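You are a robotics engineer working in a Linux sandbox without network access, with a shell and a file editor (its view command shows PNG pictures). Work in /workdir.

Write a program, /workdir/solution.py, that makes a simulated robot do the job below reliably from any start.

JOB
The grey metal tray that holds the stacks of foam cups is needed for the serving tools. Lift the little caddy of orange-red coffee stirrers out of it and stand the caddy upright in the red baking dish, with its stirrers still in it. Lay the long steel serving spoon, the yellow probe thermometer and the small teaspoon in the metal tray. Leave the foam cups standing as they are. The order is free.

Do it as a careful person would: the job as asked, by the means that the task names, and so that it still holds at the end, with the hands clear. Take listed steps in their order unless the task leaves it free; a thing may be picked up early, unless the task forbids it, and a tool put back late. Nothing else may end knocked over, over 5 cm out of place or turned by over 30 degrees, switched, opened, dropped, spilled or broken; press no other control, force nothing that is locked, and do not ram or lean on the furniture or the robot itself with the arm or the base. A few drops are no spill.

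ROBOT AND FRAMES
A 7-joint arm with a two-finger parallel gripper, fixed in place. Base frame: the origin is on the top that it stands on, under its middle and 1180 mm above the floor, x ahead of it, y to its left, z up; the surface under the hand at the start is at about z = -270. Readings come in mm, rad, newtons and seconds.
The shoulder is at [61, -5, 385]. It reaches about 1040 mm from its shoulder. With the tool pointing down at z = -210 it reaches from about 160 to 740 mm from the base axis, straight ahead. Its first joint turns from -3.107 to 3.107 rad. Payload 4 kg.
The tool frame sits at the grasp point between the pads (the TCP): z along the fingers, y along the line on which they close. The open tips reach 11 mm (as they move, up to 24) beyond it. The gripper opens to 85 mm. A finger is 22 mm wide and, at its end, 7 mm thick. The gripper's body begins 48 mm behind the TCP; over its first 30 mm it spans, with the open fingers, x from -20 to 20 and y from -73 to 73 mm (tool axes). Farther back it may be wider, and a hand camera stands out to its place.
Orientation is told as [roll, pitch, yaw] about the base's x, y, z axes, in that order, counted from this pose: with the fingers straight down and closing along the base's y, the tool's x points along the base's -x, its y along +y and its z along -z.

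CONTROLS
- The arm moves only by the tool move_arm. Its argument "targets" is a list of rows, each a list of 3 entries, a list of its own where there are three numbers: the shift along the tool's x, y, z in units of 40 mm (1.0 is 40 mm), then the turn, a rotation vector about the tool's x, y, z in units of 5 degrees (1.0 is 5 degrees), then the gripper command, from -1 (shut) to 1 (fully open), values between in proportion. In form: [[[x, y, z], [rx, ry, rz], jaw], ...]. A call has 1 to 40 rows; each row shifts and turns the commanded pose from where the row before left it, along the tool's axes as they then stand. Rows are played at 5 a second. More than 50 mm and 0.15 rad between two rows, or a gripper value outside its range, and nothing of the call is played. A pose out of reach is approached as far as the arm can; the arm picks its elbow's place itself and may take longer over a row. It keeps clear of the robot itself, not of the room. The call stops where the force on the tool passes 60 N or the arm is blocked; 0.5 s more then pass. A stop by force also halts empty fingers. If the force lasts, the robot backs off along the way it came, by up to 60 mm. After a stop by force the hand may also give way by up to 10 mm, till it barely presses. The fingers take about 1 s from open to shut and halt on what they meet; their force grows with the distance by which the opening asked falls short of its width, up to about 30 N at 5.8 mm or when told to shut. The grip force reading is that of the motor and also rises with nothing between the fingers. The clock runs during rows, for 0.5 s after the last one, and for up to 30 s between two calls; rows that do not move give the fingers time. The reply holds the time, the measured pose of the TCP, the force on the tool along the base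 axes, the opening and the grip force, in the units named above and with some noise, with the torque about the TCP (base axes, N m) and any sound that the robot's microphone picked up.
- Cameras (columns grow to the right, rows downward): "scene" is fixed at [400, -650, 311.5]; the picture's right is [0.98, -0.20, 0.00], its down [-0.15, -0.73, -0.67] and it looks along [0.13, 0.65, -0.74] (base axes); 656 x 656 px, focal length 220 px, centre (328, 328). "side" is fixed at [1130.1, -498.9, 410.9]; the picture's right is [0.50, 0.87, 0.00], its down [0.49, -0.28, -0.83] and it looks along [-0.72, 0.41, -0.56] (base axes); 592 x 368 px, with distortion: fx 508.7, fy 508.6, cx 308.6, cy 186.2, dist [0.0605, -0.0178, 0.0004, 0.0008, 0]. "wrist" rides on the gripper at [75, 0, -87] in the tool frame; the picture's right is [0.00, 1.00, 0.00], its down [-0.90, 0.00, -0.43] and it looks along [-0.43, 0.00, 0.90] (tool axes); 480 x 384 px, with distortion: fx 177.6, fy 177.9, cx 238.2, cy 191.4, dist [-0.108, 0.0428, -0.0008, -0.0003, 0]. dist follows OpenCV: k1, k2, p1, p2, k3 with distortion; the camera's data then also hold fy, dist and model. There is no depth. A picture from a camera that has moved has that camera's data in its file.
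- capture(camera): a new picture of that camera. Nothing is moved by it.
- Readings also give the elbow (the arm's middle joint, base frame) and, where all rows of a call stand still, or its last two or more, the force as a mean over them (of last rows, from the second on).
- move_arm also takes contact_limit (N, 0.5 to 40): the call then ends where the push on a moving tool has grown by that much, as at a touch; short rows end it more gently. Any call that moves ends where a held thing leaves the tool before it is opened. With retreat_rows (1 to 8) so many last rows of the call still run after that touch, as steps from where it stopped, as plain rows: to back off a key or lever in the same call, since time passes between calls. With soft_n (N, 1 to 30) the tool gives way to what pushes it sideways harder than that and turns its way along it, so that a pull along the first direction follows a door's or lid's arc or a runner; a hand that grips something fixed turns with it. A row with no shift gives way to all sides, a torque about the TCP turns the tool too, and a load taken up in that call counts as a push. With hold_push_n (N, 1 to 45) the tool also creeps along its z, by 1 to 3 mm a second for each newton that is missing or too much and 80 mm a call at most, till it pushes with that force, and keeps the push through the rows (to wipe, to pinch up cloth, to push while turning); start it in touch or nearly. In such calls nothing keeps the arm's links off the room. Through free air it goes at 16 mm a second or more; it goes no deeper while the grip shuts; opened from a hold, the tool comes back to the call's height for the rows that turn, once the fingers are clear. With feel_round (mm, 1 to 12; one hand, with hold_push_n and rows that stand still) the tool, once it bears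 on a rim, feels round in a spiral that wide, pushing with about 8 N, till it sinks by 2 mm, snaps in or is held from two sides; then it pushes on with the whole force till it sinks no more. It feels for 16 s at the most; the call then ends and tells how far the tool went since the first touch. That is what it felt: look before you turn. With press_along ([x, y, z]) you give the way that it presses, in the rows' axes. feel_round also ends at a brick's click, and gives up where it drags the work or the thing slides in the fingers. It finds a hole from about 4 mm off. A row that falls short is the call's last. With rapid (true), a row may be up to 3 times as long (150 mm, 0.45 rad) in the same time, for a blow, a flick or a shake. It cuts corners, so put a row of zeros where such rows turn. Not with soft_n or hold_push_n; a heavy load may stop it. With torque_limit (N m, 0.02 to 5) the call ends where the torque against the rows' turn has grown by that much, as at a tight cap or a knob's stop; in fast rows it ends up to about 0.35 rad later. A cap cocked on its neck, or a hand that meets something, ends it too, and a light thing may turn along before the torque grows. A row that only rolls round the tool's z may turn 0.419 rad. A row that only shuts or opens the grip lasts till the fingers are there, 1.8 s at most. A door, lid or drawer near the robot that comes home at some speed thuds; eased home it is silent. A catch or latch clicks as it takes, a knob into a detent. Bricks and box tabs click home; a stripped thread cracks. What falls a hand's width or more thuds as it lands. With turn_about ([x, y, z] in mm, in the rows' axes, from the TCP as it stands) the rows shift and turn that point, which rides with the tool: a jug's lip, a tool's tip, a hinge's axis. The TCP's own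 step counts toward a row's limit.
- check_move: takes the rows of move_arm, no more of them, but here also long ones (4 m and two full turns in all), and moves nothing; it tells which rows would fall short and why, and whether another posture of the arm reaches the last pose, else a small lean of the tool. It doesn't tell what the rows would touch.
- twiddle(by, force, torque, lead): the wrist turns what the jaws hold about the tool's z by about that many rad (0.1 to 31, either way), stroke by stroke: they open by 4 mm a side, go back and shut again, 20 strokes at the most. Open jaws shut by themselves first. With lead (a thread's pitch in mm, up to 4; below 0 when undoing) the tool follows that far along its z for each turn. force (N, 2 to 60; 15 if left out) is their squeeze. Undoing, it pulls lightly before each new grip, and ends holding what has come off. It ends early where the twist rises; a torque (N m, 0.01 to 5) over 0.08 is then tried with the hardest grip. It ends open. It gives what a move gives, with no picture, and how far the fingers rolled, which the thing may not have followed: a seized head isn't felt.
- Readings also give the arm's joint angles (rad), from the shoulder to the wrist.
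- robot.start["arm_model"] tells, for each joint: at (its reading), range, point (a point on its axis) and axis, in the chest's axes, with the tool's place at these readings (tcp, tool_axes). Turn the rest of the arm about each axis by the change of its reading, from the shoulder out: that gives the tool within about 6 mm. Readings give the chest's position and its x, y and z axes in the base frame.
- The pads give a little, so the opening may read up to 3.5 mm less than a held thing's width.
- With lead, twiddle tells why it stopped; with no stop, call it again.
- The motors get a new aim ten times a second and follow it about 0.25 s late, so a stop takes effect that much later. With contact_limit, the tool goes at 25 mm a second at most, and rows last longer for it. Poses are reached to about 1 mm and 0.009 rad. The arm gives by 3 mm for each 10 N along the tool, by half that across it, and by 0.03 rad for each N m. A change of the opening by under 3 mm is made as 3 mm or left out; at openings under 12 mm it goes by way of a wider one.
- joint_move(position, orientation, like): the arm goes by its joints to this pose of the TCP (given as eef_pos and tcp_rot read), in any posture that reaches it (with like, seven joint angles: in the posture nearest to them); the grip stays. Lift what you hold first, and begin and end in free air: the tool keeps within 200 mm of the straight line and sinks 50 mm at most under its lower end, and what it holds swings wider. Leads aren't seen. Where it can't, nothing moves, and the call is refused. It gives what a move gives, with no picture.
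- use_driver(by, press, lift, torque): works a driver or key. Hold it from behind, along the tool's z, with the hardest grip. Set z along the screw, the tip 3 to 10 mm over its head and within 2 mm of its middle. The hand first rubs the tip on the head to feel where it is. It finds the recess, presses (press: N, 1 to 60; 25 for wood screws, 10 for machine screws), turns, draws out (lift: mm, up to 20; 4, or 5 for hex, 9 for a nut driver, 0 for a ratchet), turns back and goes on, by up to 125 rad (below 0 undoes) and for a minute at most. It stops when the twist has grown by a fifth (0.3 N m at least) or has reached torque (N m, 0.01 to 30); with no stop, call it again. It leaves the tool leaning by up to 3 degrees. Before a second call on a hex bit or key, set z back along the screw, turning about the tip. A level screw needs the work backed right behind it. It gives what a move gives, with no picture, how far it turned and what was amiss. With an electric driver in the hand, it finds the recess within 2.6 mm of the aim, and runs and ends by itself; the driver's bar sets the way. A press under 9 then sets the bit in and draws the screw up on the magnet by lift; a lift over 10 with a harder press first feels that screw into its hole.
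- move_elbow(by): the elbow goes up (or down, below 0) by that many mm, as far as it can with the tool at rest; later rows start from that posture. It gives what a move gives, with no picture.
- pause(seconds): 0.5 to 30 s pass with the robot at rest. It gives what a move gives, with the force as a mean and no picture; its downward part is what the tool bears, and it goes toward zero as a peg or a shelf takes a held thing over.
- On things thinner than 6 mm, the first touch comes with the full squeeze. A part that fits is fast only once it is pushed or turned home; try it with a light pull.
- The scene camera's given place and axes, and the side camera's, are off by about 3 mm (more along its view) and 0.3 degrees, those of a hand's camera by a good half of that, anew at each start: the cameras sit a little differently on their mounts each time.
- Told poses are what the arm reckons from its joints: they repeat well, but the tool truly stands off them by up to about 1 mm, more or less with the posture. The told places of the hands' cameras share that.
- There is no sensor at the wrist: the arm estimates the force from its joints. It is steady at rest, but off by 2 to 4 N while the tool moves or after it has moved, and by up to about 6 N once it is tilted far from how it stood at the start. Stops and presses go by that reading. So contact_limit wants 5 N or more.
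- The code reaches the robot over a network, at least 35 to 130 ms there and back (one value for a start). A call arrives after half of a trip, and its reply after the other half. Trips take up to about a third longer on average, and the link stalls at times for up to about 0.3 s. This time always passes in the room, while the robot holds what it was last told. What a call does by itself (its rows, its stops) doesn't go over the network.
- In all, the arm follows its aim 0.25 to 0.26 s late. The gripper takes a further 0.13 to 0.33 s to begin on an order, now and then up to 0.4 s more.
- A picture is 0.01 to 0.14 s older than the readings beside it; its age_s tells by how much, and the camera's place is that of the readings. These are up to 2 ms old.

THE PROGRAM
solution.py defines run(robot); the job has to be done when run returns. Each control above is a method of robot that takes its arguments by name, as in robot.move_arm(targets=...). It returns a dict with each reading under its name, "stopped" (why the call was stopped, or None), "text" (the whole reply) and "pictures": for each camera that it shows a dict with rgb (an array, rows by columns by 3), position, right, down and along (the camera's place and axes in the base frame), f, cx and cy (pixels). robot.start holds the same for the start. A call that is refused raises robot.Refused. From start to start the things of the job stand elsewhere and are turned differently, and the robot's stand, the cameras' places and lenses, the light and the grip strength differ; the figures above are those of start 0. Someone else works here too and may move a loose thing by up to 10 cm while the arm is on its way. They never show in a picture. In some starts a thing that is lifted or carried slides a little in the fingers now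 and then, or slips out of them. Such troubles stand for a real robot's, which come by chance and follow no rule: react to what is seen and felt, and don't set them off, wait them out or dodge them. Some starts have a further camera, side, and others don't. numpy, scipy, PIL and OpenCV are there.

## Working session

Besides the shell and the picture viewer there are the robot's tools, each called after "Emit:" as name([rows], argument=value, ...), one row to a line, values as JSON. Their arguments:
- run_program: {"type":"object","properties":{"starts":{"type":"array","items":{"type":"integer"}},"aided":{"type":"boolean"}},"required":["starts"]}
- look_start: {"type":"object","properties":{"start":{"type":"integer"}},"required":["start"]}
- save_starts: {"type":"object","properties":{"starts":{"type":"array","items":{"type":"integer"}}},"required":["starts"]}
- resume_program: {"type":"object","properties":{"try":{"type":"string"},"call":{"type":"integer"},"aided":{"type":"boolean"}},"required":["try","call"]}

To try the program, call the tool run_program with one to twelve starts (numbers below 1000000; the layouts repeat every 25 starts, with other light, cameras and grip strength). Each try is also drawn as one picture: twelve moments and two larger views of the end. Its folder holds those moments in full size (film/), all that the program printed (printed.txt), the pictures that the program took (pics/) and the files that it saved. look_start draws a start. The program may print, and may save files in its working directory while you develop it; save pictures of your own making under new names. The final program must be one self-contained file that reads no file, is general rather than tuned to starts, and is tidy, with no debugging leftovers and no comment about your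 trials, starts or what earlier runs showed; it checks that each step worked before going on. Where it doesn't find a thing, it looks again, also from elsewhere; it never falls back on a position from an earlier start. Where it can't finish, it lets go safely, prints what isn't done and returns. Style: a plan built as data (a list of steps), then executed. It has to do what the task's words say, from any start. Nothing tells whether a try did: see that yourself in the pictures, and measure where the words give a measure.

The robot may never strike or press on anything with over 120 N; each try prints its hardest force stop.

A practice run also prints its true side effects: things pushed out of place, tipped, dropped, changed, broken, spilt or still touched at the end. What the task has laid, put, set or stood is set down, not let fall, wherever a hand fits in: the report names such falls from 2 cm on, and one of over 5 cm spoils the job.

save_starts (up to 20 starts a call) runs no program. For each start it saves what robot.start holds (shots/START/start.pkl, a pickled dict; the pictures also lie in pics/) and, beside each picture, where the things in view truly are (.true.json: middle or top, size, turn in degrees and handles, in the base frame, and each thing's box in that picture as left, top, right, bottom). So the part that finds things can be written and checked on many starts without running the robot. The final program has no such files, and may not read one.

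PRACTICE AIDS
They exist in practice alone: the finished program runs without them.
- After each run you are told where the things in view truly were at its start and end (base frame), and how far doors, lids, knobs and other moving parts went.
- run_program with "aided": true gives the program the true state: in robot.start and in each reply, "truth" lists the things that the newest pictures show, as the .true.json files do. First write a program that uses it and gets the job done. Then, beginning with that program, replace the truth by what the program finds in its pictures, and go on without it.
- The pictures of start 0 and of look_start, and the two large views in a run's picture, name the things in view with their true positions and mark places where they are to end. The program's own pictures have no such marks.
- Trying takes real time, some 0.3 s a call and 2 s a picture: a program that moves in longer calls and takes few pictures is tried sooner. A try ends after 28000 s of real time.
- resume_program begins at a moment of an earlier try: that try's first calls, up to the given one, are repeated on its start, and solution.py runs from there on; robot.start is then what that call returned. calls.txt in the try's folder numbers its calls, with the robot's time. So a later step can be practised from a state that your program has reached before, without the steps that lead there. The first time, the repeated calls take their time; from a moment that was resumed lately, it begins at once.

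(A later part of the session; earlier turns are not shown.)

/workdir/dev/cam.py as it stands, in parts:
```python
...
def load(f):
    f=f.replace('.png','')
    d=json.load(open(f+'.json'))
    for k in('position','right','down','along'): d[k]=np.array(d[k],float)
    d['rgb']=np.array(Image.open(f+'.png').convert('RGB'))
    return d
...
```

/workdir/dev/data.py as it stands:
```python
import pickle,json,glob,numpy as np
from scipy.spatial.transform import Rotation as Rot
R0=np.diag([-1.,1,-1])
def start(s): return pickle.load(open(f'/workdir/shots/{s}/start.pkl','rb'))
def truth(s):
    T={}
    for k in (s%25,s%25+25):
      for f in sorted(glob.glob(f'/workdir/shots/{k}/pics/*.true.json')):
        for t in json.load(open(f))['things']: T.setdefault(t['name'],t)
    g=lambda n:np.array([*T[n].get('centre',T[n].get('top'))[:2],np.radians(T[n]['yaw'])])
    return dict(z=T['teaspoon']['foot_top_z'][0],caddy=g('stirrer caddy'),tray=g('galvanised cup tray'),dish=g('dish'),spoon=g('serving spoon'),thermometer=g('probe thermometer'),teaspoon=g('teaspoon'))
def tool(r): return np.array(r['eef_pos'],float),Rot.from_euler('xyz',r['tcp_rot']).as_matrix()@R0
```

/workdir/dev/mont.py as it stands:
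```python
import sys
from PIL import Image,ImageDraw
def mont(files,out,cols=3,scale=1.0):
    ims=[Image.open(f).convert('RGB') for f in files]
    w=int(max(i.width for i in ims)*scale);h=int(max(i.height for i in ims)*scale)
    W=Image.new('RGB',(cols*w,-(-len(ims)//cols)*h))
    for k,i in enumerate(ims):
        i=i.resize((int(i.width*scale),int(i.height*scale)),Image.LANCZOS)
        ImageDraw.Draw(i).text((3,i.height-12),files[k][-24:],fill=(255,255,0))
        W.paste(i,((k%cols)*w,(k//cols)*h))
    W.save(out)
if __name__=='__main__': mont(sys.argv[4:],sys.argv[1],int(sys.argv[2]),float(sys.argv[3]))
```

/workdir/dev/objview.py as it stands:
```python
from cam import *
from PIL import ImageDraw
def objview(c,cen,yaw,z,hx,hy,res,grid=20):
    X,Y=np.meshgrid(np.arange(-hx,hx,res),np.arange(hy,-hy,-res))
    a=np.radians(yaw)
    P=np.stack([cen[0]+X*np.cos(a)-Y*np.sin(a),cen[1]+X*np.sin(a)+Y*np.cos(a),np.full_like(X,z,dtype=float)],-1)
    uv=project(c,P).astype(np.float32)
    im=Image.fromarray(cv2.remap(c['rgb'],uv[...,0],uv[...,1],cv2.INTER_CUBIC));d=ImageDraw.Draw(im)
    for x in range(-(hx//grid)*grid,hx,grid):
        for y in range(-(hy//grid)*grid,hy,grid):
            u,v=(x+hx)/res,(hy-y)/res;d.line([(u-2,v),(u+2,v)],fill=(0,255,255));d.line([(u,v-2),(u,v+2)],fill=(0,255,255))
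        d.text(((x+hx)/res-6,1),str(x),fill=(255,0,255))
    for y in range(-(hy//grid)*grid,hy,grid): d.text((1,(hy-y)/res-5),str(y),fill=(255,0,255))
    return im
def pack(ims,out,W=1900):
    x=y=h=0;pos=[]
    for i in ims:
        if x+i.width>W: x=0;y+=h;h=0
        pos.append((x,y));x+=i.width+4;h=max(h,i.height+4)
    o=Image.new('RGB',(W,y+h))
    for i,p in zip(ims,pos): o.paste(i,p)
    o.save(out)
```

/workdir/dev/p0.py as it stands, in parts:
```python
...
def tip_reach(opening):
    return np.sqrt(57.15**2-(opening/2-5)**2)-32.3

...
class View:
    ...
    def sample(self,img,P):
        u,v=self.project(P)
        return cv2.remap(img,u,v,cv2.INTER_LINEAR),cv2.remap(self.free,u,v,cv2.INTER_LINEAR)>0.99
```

Emit:
run_program(starts=[1,4,10,13,16,19,20,21,29,22])

```text
start 1: the program ran to its end; ended at 8 s after 6 calls; force stops 0; side effects: none; picture: runs/006_start1/film.png
truly, at the start (base frame, mm): stirrer caddy middle [803.0, 4.0, 27.0], turned 91.0 degrees; dish top [492.0, 179.0, 5.0], turned -86.0 degrees; serving spoon middle [291.0, -78.0, 11.0], turned -116.0 degrees; galvanised cup tray top [843.0, -64.0, 3.0], turned 91.0 degrees; probe thermometer middle [827.0, 293.0, 10.0], turned 114.0 degrees; teaspoon middle [684.0, 269.0, 7.0], turned -80.0 degrees; baking dish middle [492.0, 179.0, 29.0], turned -86.0 degrees; coffee stirrer middle [811.0, 28.0, 42.0], turned 91.0 degrees; coffee stirrer middle [811.0, 16.0, 42.0], turned 91.0 degrees; coffee stirrer middle [812.0, 4.0, 42.0], turned 91.0 degrees; coffee stirrer middle [812.0, -8.0, 42.0], turned 91.0 degrees; coffee stirrer middle [812.0, -20.0, 42.0], turned 91.0 degrees; galvanised cup tray middle [843.0, -64.0, 25.0], turned 91.0 degrees; foam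 cup middle [976.0, 25.0, 164.0], turned 91.0 degrees; foam cup middle [978.0, -60.0, 246.0], turned 91.0 degrees; foam cup middle [978.0, -60.0, 230.0], turned 91.0 degrees
truly, at the end (base frame, mm): stirrer caddy middle [803.0, 4.0, 27.0], turned 91.0 degrees; dish top [492.0, 179.0, 5.0], turned -86.0 degrees; serving spoon middle [291.0, -78.0, 11.0], turned -116.0 degrees; galvanised cup tray top [843.0, -64.0, 3.0], turned 91.0 degrees; probe thermometer middle [827.0, 293.0, 10.0], turned 114.0 degrees; teaspoon middle [684.0, 269.0, 7.0], turned -80.0 degrees
[-0.538, 0.808, -1.079, 1.58, 0.747, 1.215, 2.456] 3.08 [-0.197, 0.445, -0.449, 1.14, 0.183, 1.595, -0.143]

start 4: the program ran to its end; ended at 8 s after 6 calls; force stops 0; side effects: none; picture: runs/006_start4/film.png
truly, at the start (base frame, mm): stirrer caddy middle [831.0, 40.0, 27.0], turned 90.0 degrees; dish top [497.0, -43.0, 5.0], turned -104.0 degrees; serving spoon middle [174.0, 242.0, 11.0], turned 63.0 degrees; galvanised cup tray top [870.0, -28.0, 3.0], turned 90.0 degrees; probe thermometer middle [824.0, 326.0, 10.0], turned 7.0 degrees; teaspoon middle [706.0, 182.0, 7.0], turned 155.0 degrees; baking dish middle [497.0, -43.0, 29.0], turned -104.0 degrees
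truly, at the end (base frame, mm): stirrer caddy middle [831.0, 40.0, 27.0], turned 90.0 degrees; dish top [497.0, -43.0, 5.0], turned -104.0 degrees; serving spoon middle [174.0, 242.0, 11.0], turned 63.0 degrees; galvanised cup tray top [870.0, -28.0, 3.0], turned 90.0 degrees; probe thermometer middle [824.0, 326.0, 10.0], turned 7.0 degrees; teaspoon middle [706.0, 182.0, 7.0], turned 155.0 degrees
[0.302, 0.555, -0.443, 1.415, 0.243, 1.225, 2.374] 2.57 [0.586, 0.457, 0.035, 1.031, -0.017, 1.656, 0.01]

start 10: the program ran to its end; ended at 8 s after 6 calls; force stops 0; side effects: none; picture: runs/006_start10/film.png
truly, at the start (base frame, mm): stirrer caddy middle [560.0, 616.0, 27.0], turned 135.0 degrees; dish top [307.0, 256.0, 5.0], turned 104.0 degrees; serving spoon middle [-26.0, 334.0, 11.0], turned 23.0 degrees; galvanised cup tray top [635.0, 595.0, 3.0], turned 135.0 degrees; probe thermometer middle [422.0, 826.0, 10.0], turned -5.0 degrees; teaspoon middle [201.0, 635.0, 7.0], turned 159.0 degrees; baking dish middle [307.0, 256.0, 29.0], turned 104.0 degrees; dotted succulent pot middle [799.0, 333.0, 370.0], turned 148.0 degrees
truly, at the end (base frame, mm): stirrer caddy middle [560.0, 616.0, 27.0], turned 135.0 degrees; dish top [307.0, 256.0, 5.0], turned 104.0 degrees; serving spoon middle [-26.0, 334.0, 11.0], turned 23.0 degrees; galvanised cup tray top [635.0, 595.0, 3.0], turned 135.0 degrees; probe thermometer middle [422.0, 826.0, 10.0], turned -5.0 degrees; teaspoon middle [201.0, 635.0, 7.0], turned 159.0 degrees; dotted succulent pot middle [799.0, 333.0, 370.0], turned 148.0 degrees
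[0.234, 0.459, -0.44, 1.693, 0.22, 1.04, 2.395] 2.6 [0.504, 0.302, -0.049, 1.262, 0.012, 1.578, -0.007]

start 13: the program ran to its end; ended at 6 s after 6 calls; force stops 0; side effects: none; picture: runs/006_start13/film.png
truly, at the start (base frame, mm): stirrer caddy middle [250.0, -462.0, -243.0], turned -178.0 degrees; dish top [520.0, 1.0, -265.0], turned -4.0 degrees; serving spoon middle [304.0, 172.0, -259.0], turned -15.0 degrees; galvanised cup tray top [316.0, -421.0, -267.0], turned -178.0 degrees; probe thermometer middle [687.0, -415.0, -260.0], turned -113.0 degrees; teaspoon middle [686.0, -209.0, -263.0], turned 114.0 degrees; dotted succulent pot middle [20.0, -301.0, 100.0], turned 13.0 degrees; foam cup middle [310.0, -286.0, -24.0], turned -178.0 degrees; foam cup middle [310.0, -286.0, -40.0], turned -178.0 degrees; foam cup middle [310.0, -286.0, -57.0], turned -178.0 degrees; foam cup middle [310.0, -286.0, -73.0], turned -178.0 degrees; foam cup middle [225.0, -289.0, -106.0], turned -178.0 degrees; foam cup middle [394.0, -273.0, 42.0], turned -178.0 degrees; foam cup middle [394.0, -273.0, 25.0], turned -178.0 degrees; foam cup middle [310.0, -286.0, -90.0], turned -178.0 degrees; foam cup middle [394.0, -273.0, 9.0], turned -178.0 degrees
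truly, at the end (base frame, mm): stirrer caddy middle [250.0, -462.0, -243.0], turned -178.0 degrees; dish top [520.0, 1.0, -265.0], turned -4.0 degrees; serving spoon middle [304.0, 172.0, -259.0], turned -15.0 degrees; galvanised cup tray top [316.0, -421.0, -267.0], turned -178.0 degrees; probe thermometer middle [687.0, -415.0, -260.0], turned -113.0 degrees; teaspoon middle [686.0, -209.0, -263.0], turned 114.0 degrees; dotted succulent pot middle [20.0, -301.0, 100.0], turned 13.0 degrees; foam cup middle [394.0, -273.0, 42.0], turned -178.0 degrees; foam cup middle [310.0, -286.0, -24.0], turned -178.0 degrees; foam cup middle [394.0, -273.0, 25.0], turned -178.0 degrees; foam cup middle [394.0, -273.0, 9.0], turned -178.0 degrees; foam cup middle [310.0, -286.0, -40.0], turned -178.0 degrees; foam cup middle [394.0, -273.0, -8.0], turned -178.0 degrees; foam cup middle [310.0, -286.0, -57.0], turned -178.0 degrees; foam cup middle [394.0, -273.0, -24.0], turned -178.0 degrees
[-1.253, 0.817, 0.065, 1.637, -0.073, 0.689, -1.789] -1.85 [-1.497, 0.564, -0.344, 1.408, 0.192, 1.203, -0.159]

start 16: the program ran to its end; ended at 7 s after 6 calls; force stops 0; side effects: none; picture: runs/006_start16/film.png
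truly, at the start (base frame, mm): stirrer caddy middle [546.0, 6.0, -243.0], turned 45.0 degrees; dish top [368.0, 269.0, -265.0], turned 45.0 degrees; serving spoon middle [261.0, 433.0, -259.0], turned 71.0 degrees; galvanised cup tray top [525.0, -69.0, -267.0], turned 45.0 degrees; probe thermometer middle [741.0, 146.0, -260.0], turned -102.0 degrees; teaspoon middle [544.0, 175.0, -263.0], turned -41.0 degrees; baking dish middle [368.0, 269.0, -241.0], turned 45.0 degrees; foam cup middle [621.0, -164.0, -24.0], turned 45.0 degrees; coffee stirrer middle [569.0, 17.0, -228.0], turned 45.0 degrees; coffee stirrer middle [560.0, 8.0, -228.0], turned 45.0 degrees; coffee stirrer middle [552.0, 0.0, -228.0], turned 45.0 degrees; coffee stirrer middle [543.0, -9.0, -228.0], turned 45.0 degrees; coffee stirrer middle [535.0, -17.0, -228.0], turned 45.0 degrees; foam cup middle [621.0, -164.0, -40.0], turned 45.0 degrees; foam cup middle [621.0, -164.0, -57.0], turned 45.0 degrees; foam cup middle [621.0, -164.0, -73.0], turned 45.0 degrees
truly, at the end (base frame, mm): stirrer caddy middle [546.0, 6.0, -243.0], turned 45.0 degrees; dish top [368.0, 269.0, -265.0], turned 45.0 degrees; serving spoon middle [261.0, 433.0, -259.0], turned 71.0 degrees; galvanised cup tray top [525.0, -69.0, -267.0], turned 45.0 degrees; probe thermometer middle [741.0, 146.0, -260.0], turned -102.0 degrees; teaspoon middle [544.0, 175.0, -263.0], turned -41.0 degrees
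[0.201, 0.71, -0.276, 1.986, 0.382, 0.496, 2.389] 2.75 [0.464, 0.316, 0.089, 1.773, -0.026, 1.047, 0.024]

start 19: the program ran to its end; ended at 8 s after 6 calls; force stops 0; side effects: none; picture: runs/006_start19/film.png
truly, at the start (base frame, mm): stirrer caddy middle [243.0, -297.0, -243.0], turned 174.0 degrees; dish top [384.0, 110.0, -265.0], turned -175.0 degrees; serving spoon middle [358.0, 393.0, -259.0], turned 67.0 degrees; galvanised cup tray top [315.0, -266.0, -267.0], turned 174.0 degrees; probe thermometer middle [583.0, -225.0, -260.0], turned 81.0 degrees; teaspoon middle [650.0, -255.0, -263.0], turned -91.0 degrees; foam cup middle [414.0, -131.0, 42.0], turned 174.0 degrees; foam cup middle [414.0, -131.0, 25.0], turned 174.0 degrees; foam cup middle [414.0, -131.0, 9.0], turned 174.0 degrees; foam cup middle [414.0, -131.0, -8.0], turned 174.0 degrees; foam cup middle [414.0, -131.0, -24.0], turned 174.0 degrees; foam cup middle [414.0, -131.0, -41.0], turned 174.0 degrees; foam cup middle [414.0, -131.0, -57.0], turned 174.0 degrees; foam cup middle [414.0, -131.0, -73.0], turned 174.0 degrees; foam cup middle [414.0, -131.0, -90.0], turned 174.0 degrees; foam cup middle [329.0, -132.0, -24.0], turned 174.0 degrees
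truly, at the end (base frame, mm): stirrer caddy middle [243.0, -297.0, -243.0], turned 174.0 degrees; dish top [384.0, 110.0, -265.0], turned -175.0 degrees; serving spoon middle [358.0, 393.0, -259.0], turned 67.0 degrees; galvanised cup tray top [315.0, -266.0, -267.0], turned 174.0 degrees; probe thermometer middle [583.0, -225.0, -260.0], turned 81.0 degrees; teaspoon middle [650.0, -255.0, -263.0], turned -91.0 degrees; foam cup middle [414.0, -131.0, 42.0], turned 174.0 degrees; foam cup middle [414.0, -131.0, 25.0], turned 174.0 degrees; foam cup middle [414.0, -131.0, 9.0], turned 174.0 degrees; foam cup middle [414.0, -131.0, -8.0], turned 174.0 degrees
[-0.005, 0.88, -0.536, 1.677, 0.611, 0.757, 2.314] 2.82 [0.298, 0.506, -0.038, 1.47, 0.019, 1.169, -0.01]

start 20: the program ran to its end; ended at 7 s after 6 calls; force stops 0; side effects: none; picture: runs/006_start20/film.png
truly, at the start (base frame, mm): stirrer caddy middle [619.0, -65.0, -243.0], turned 58.0 degrees; dish top [388.0, 312.0, -265.0], turned -143.0 degrees; serving spoon middle [296.0, 554.0, -259.0], turned 5.0 degrees; galvanised cup tray top [617.0, -143.0, -267.0], turned 58.0 degrees; probe thermometer middle [750.0, 186.0, -260.0], turned 161.0 degrees; teaspoon middle [604.0, 291.0, -263.0], turned 46.0 degrees; baking dish middle [388.0, 312.0, -241.0], turned -143.0 degrees
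truly, at the end (base frame, mm): stirrer caddy middle [619.0, -65.0, -243.0], turned 58.0 degrees; dish top [388.0, 312.0, -265.0], turned -143.0 degrees; serving spoon middle [296.0, 554.0, -259.0], turned 5.0 degrees; galvanised cup tray top [617.0, -143.0, -267.0], turned 58.0 degrees; probe thermometer middle [750.0, 186.0, -260.0], turned 161.0 degrees; teaspoon middle [604.0, 291.0, -263.0], turned 46.0 degrees
[0.939, 0.908, -0.077, 1.417, 0.08, 0.817, 2.1] 2.16 [1.192, 0.675, 0.408, 1.203, -0.26, 1.312, 0.188]

start 21: the program ran to its end; ended at 6 s after 6 calls; force stops 0; side effects: none; picture: runs/006_start21/film.png
truly, at the start (base frame, mm): stirrer caddy middle [560.0, 616.0, 27.0], turned 135.0 degrees; dish top [123.0, 451.0, 5.0], turned 22.0 degrees; serving spoon middle [309.0, 121.0, 11.0], turned 61.0 degrees; galvanised cup tray top [635.0, 595.0, 3.0], turned 135.0 degrees; probe thermometer middle [237.0, 652.0, 10.0], turned -39.0 degrees; teaspoon middle [458.0, 704.0, 7.0], turned -164.0 degrees; baking dish middle [123.0, 451.0, 29.0], turned 22.0 degrees; probe thermometer on button middle [307.0, 596.0, 28.0], slid to -0.0 (shut 0.0, open 4.0)
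truly, at the end (base frame, mm): stirrer caddy middle [560.0, 616.0, 27.0], turned 135.0 degrees; dish top [123.0, 451.0, 5.0], turned 22.0 degrees; serving spoon middle [309.0, 121.0, 11.0], turned 61.0 degrees; galvanised cup tray top [635.0, 595.0, 3.0], turned 135.0 degrees; probe thermometer middle [237.0, 652.0, 10.0], turned -39.0 degrees; teaspoon middle [458.0, 704.0, 7.0], turned -164.0 degrees
truly, parts that move: probe thermometer on button slides from 0 (shut) to 4 (open) mm: -0 at the start, -0 to -0 on the way, -0 at the end
[1.531, 0.422, -0.129, 1.557, 0.058, 1.168, 1.47] 1.52 [1.419, 0.368, -0.312, 1.183, 0.106, 1.604, -0.086]

start 29: the program ran to its end; ended at 7 s after 6 calls; force stops 0; side effects: none; picture: runs/006_start29/film.png
truly, at the start (base frame, mm): stirrer caddy middle [831.0, 40.0, 27.0], turned 90.0 degrees; dish top [497.0, -43.0, 5.0], turned -104.0 degrees; serving spoon middle [174.0, 242.0, 11.0], turned 63.0 degrees; galvanised cup tray top [870.0, -28.0, 3.0], turned 90.0 degrees; probe thermometer middle [824.0, 326.0, 10.0], turned 7.0 degrees; teaspoon middle [706.0, 182.0, 7.0], turned 155.0 degrees; dotted succulent pot middle [801.0, -330.0, 370.0], turned 103.0 degrees; baking dish middle [497.0, -43.0, 29.0], turned -104.0 degrees; wooden succulent box middle [18.0, -329.0, 359.0], turned 90.0 degrees
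truly, at the end (base frame, mm): stirrer caddy middle [831.0, 40.0, 27.0], turned 90.0 degrees; dish top [497.0, -43.0, 5.0], turned -104.0 degrees; serving spoon middle [174.0, 242.0, 11.0], turned 63.0 degrees; galvanised cup tray top [870.0, -28.0, 3.0], turned 90.0 degrees; probe thermometer middle [824.0, 326.0, 10.0], turned 7.0 degrees; teaspoon middle [706.0, 182.0, 7.0], turned 155.0 degrees; dotted succulent pot middle [801.0, -330.0, 370.0], turned 103.0 degrees
[-0.386, 0.489, 0.417, 1.395, -0.199, 1.3, -2.328] -2.5 [-0.686, 0.449, -0.075, 1.044, 0.033, 1.653, -0.019]

start 22: the program ran to its end; ended at 7 s after 6 calls; force stops 0; side effects: none; picture: runs/006_start22/film.png
truly, at the start (base frame, mm): stirrer caddy middle [400.0, -333.0, -243.0], turned 14.0 degrees; dish top [292.0, 70.0, -265.0], turned -68.0 degrees; serving spoon middle [598.0, 290.0, -259.0], turned -172.0 degrees; galvanised cup tray top [344.0, -387.0, -267.0], turned 14.0 degrees; probe thermometer middle [601.0, -327.0, -260.0], turned -107.0 degrees; teaspoon middle [664.0, -54.0, -263.0], turned 101.0 degrees; foam cup middle [299.0, -548.0, 42.0], turned 15.0 degrees; foam cup middle [299.0, -548.0, 25.0], turned 15.0 degrees; foam cup middle [299.0, -548.0, 9.0], turned 15.0 degrees; foam cup middle [299.0, -548.0, -8.0], turned 15.0 degrees; foam cup middle [379.0, -517.0, -24.0], turned 15.0 degrees; foam cup middle [299.0, -548.0, -24.0], turned 15.0 degrees; foam cup middle [379.0, -517.0, -40.0], turned 15.0 degrees; foam cup middle [299.0, -548.0, -41.0], turned 15.0 degrees; foam cup middle [379.0, -517.0, -57.0], turned 15.0 degrees; foam cup middle [299.0, -548.0, -57.0], turned 15.0 degrees
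truly, at the end (base frame, mm): stirrer caddy middle [400.0, -333.0, -243.0], turned 14.0 degrees; dish top [292.0, 70.0, -265.0], turned -68.0 degrees; serving spoon middle [598.0, 290.0, -259.0], turned -172.0 degrees; galvanised cup tray top [344.0, -387.0, -267.0], turned 14.0 degrees; probe thermometer middle [601.0, -327.0, -260.0], turned -107.0 degrees; teaspoon middle [664.0, -54.0, -263.0], turned 101.0 degrees; foam cup middle [299.0, -548.0, 42.0], turned 15.0 degrees; foam cup middle [299.0, -548.0, 25.0], turned 15.0 degrees; foam cup middle [299.0, -548.0, 9.0], turned 15.0 degrees; foam cup middle [299.0, -548.0, -8.0], turned 15.0 degrees; foam cup middle [379.0, -517.0, -24.0], turned 15.0 degrees; foam cup middle [299.0, -548.0, -24.0], turned 15.0 degrees; foam cup middle [379.0, -517.0, -40.0], turned 15.0 degrees; foam cup middle [299.0, -548.0, -41.0], turned 15.0 degrees; foam cup middle [379.0, -517.0, -57.0], turned 15.0 degrees; foam cup middle [299.0, -548.0, -57.0], turned 15.0 degrees
[-1.018, 0.894, 0.103, 1.45, -0.112, 0.803, -1.981] -2.07 [-1.258, 0.675, -0.349, 1.211, 0.223, 1.293, -0.157]
```

```bash
cd /workdir
ls runs/006_start1; cat >> dev/data.py <<'E'
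def recs(run): return pickle.load(open(f'/workdir/runs/{run}/recs.pkl','rb'))
E
cat > dev/t1.py <<'E'
from p0 import *;from data import *
import time
from PIL import Image
def grid(c,half,res,z):
    a=np.arange(-half,half,res,dtype=np.float32);X,Y=np.meshgrid(a+c[0],a+c[1]);return np.stack([X,Y,np.full_like(X,z)],-1)
def level(views,c,zs,half,res):
    sc=[]
    for z in zs:
        G=grid(c,half,res,z);tot=0;sq=0;n=0
        for v in views:
            im,ok=v.sample(v.tex,G);im=im*ok[...,None];tot=tot+im;sq=sq+im*im;n=n+ok
        sc.append(float((tot*tot-sq).sum()/ (sq*np.maximum(n-1,0)[...,None]).sum()))
    return np.array(sc)
for s in (1,4,10,13,16,19,20,21,29,22):
    R=recs(f'006_start{s}');T=truth(s)
    views=[View(r['pictures']['wrist'],tool(r)) for r in R[1:]]+[View(R[0]['pictures']['scene'])]
    for v in views:
        g=cv2.GaussianBlur(v.rgb,(0,0),1.0);v.tex=np.clip(g-cv2.GaussianBlur(v.rgb,(0,0),5),-.15,.15)
    t=time.time();z0=R[0]['eef_pos'][2]
    zs=np.arange(z0-650,z0-130,8.);sc=level(views,R[0]['eef_pos'],zs,600,8)
    k=sc.argmax();far=abs(zs-zs[k])>50
    print(s,T['z'],zs[k].round(),sc[k].round(3),'second',zs[far][sc[far].argmax()].round(),sc[far].max().round(3),round(time.time()-t,1))
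E
cd dev; python3 t1.py
```

```text
calls.txt
film
film.png
pics
printed.txt
recs.pkl
solution.py
1 0.0 -1.0 0.287 second 55.0 0.18 0.6
4 0.0 15.0 0.383 second 71.0 0.297 0.7
10 0.0 -2.0 0.252 second -74.0 0.19 0.7
13 -270.0 -266.0 0.29 second -322.0 0.182 0.7
16 -270.0 -266.0 0.452 second -322.0 0.374 0.7
19 -270.0 -274.0 0.464 second -218.0 0.202 0.7
20 -270.0 -266.0 0.578 second -322.0 0.388 0.8
21 0.0 -10.0 0.506 second -66.0 0.32 0.7
29 0.0 55.0 0.176 second -1.0 0.153 0.6
22 -270.0 -274.0 0.383 second -330.0 0.299 0.5
```

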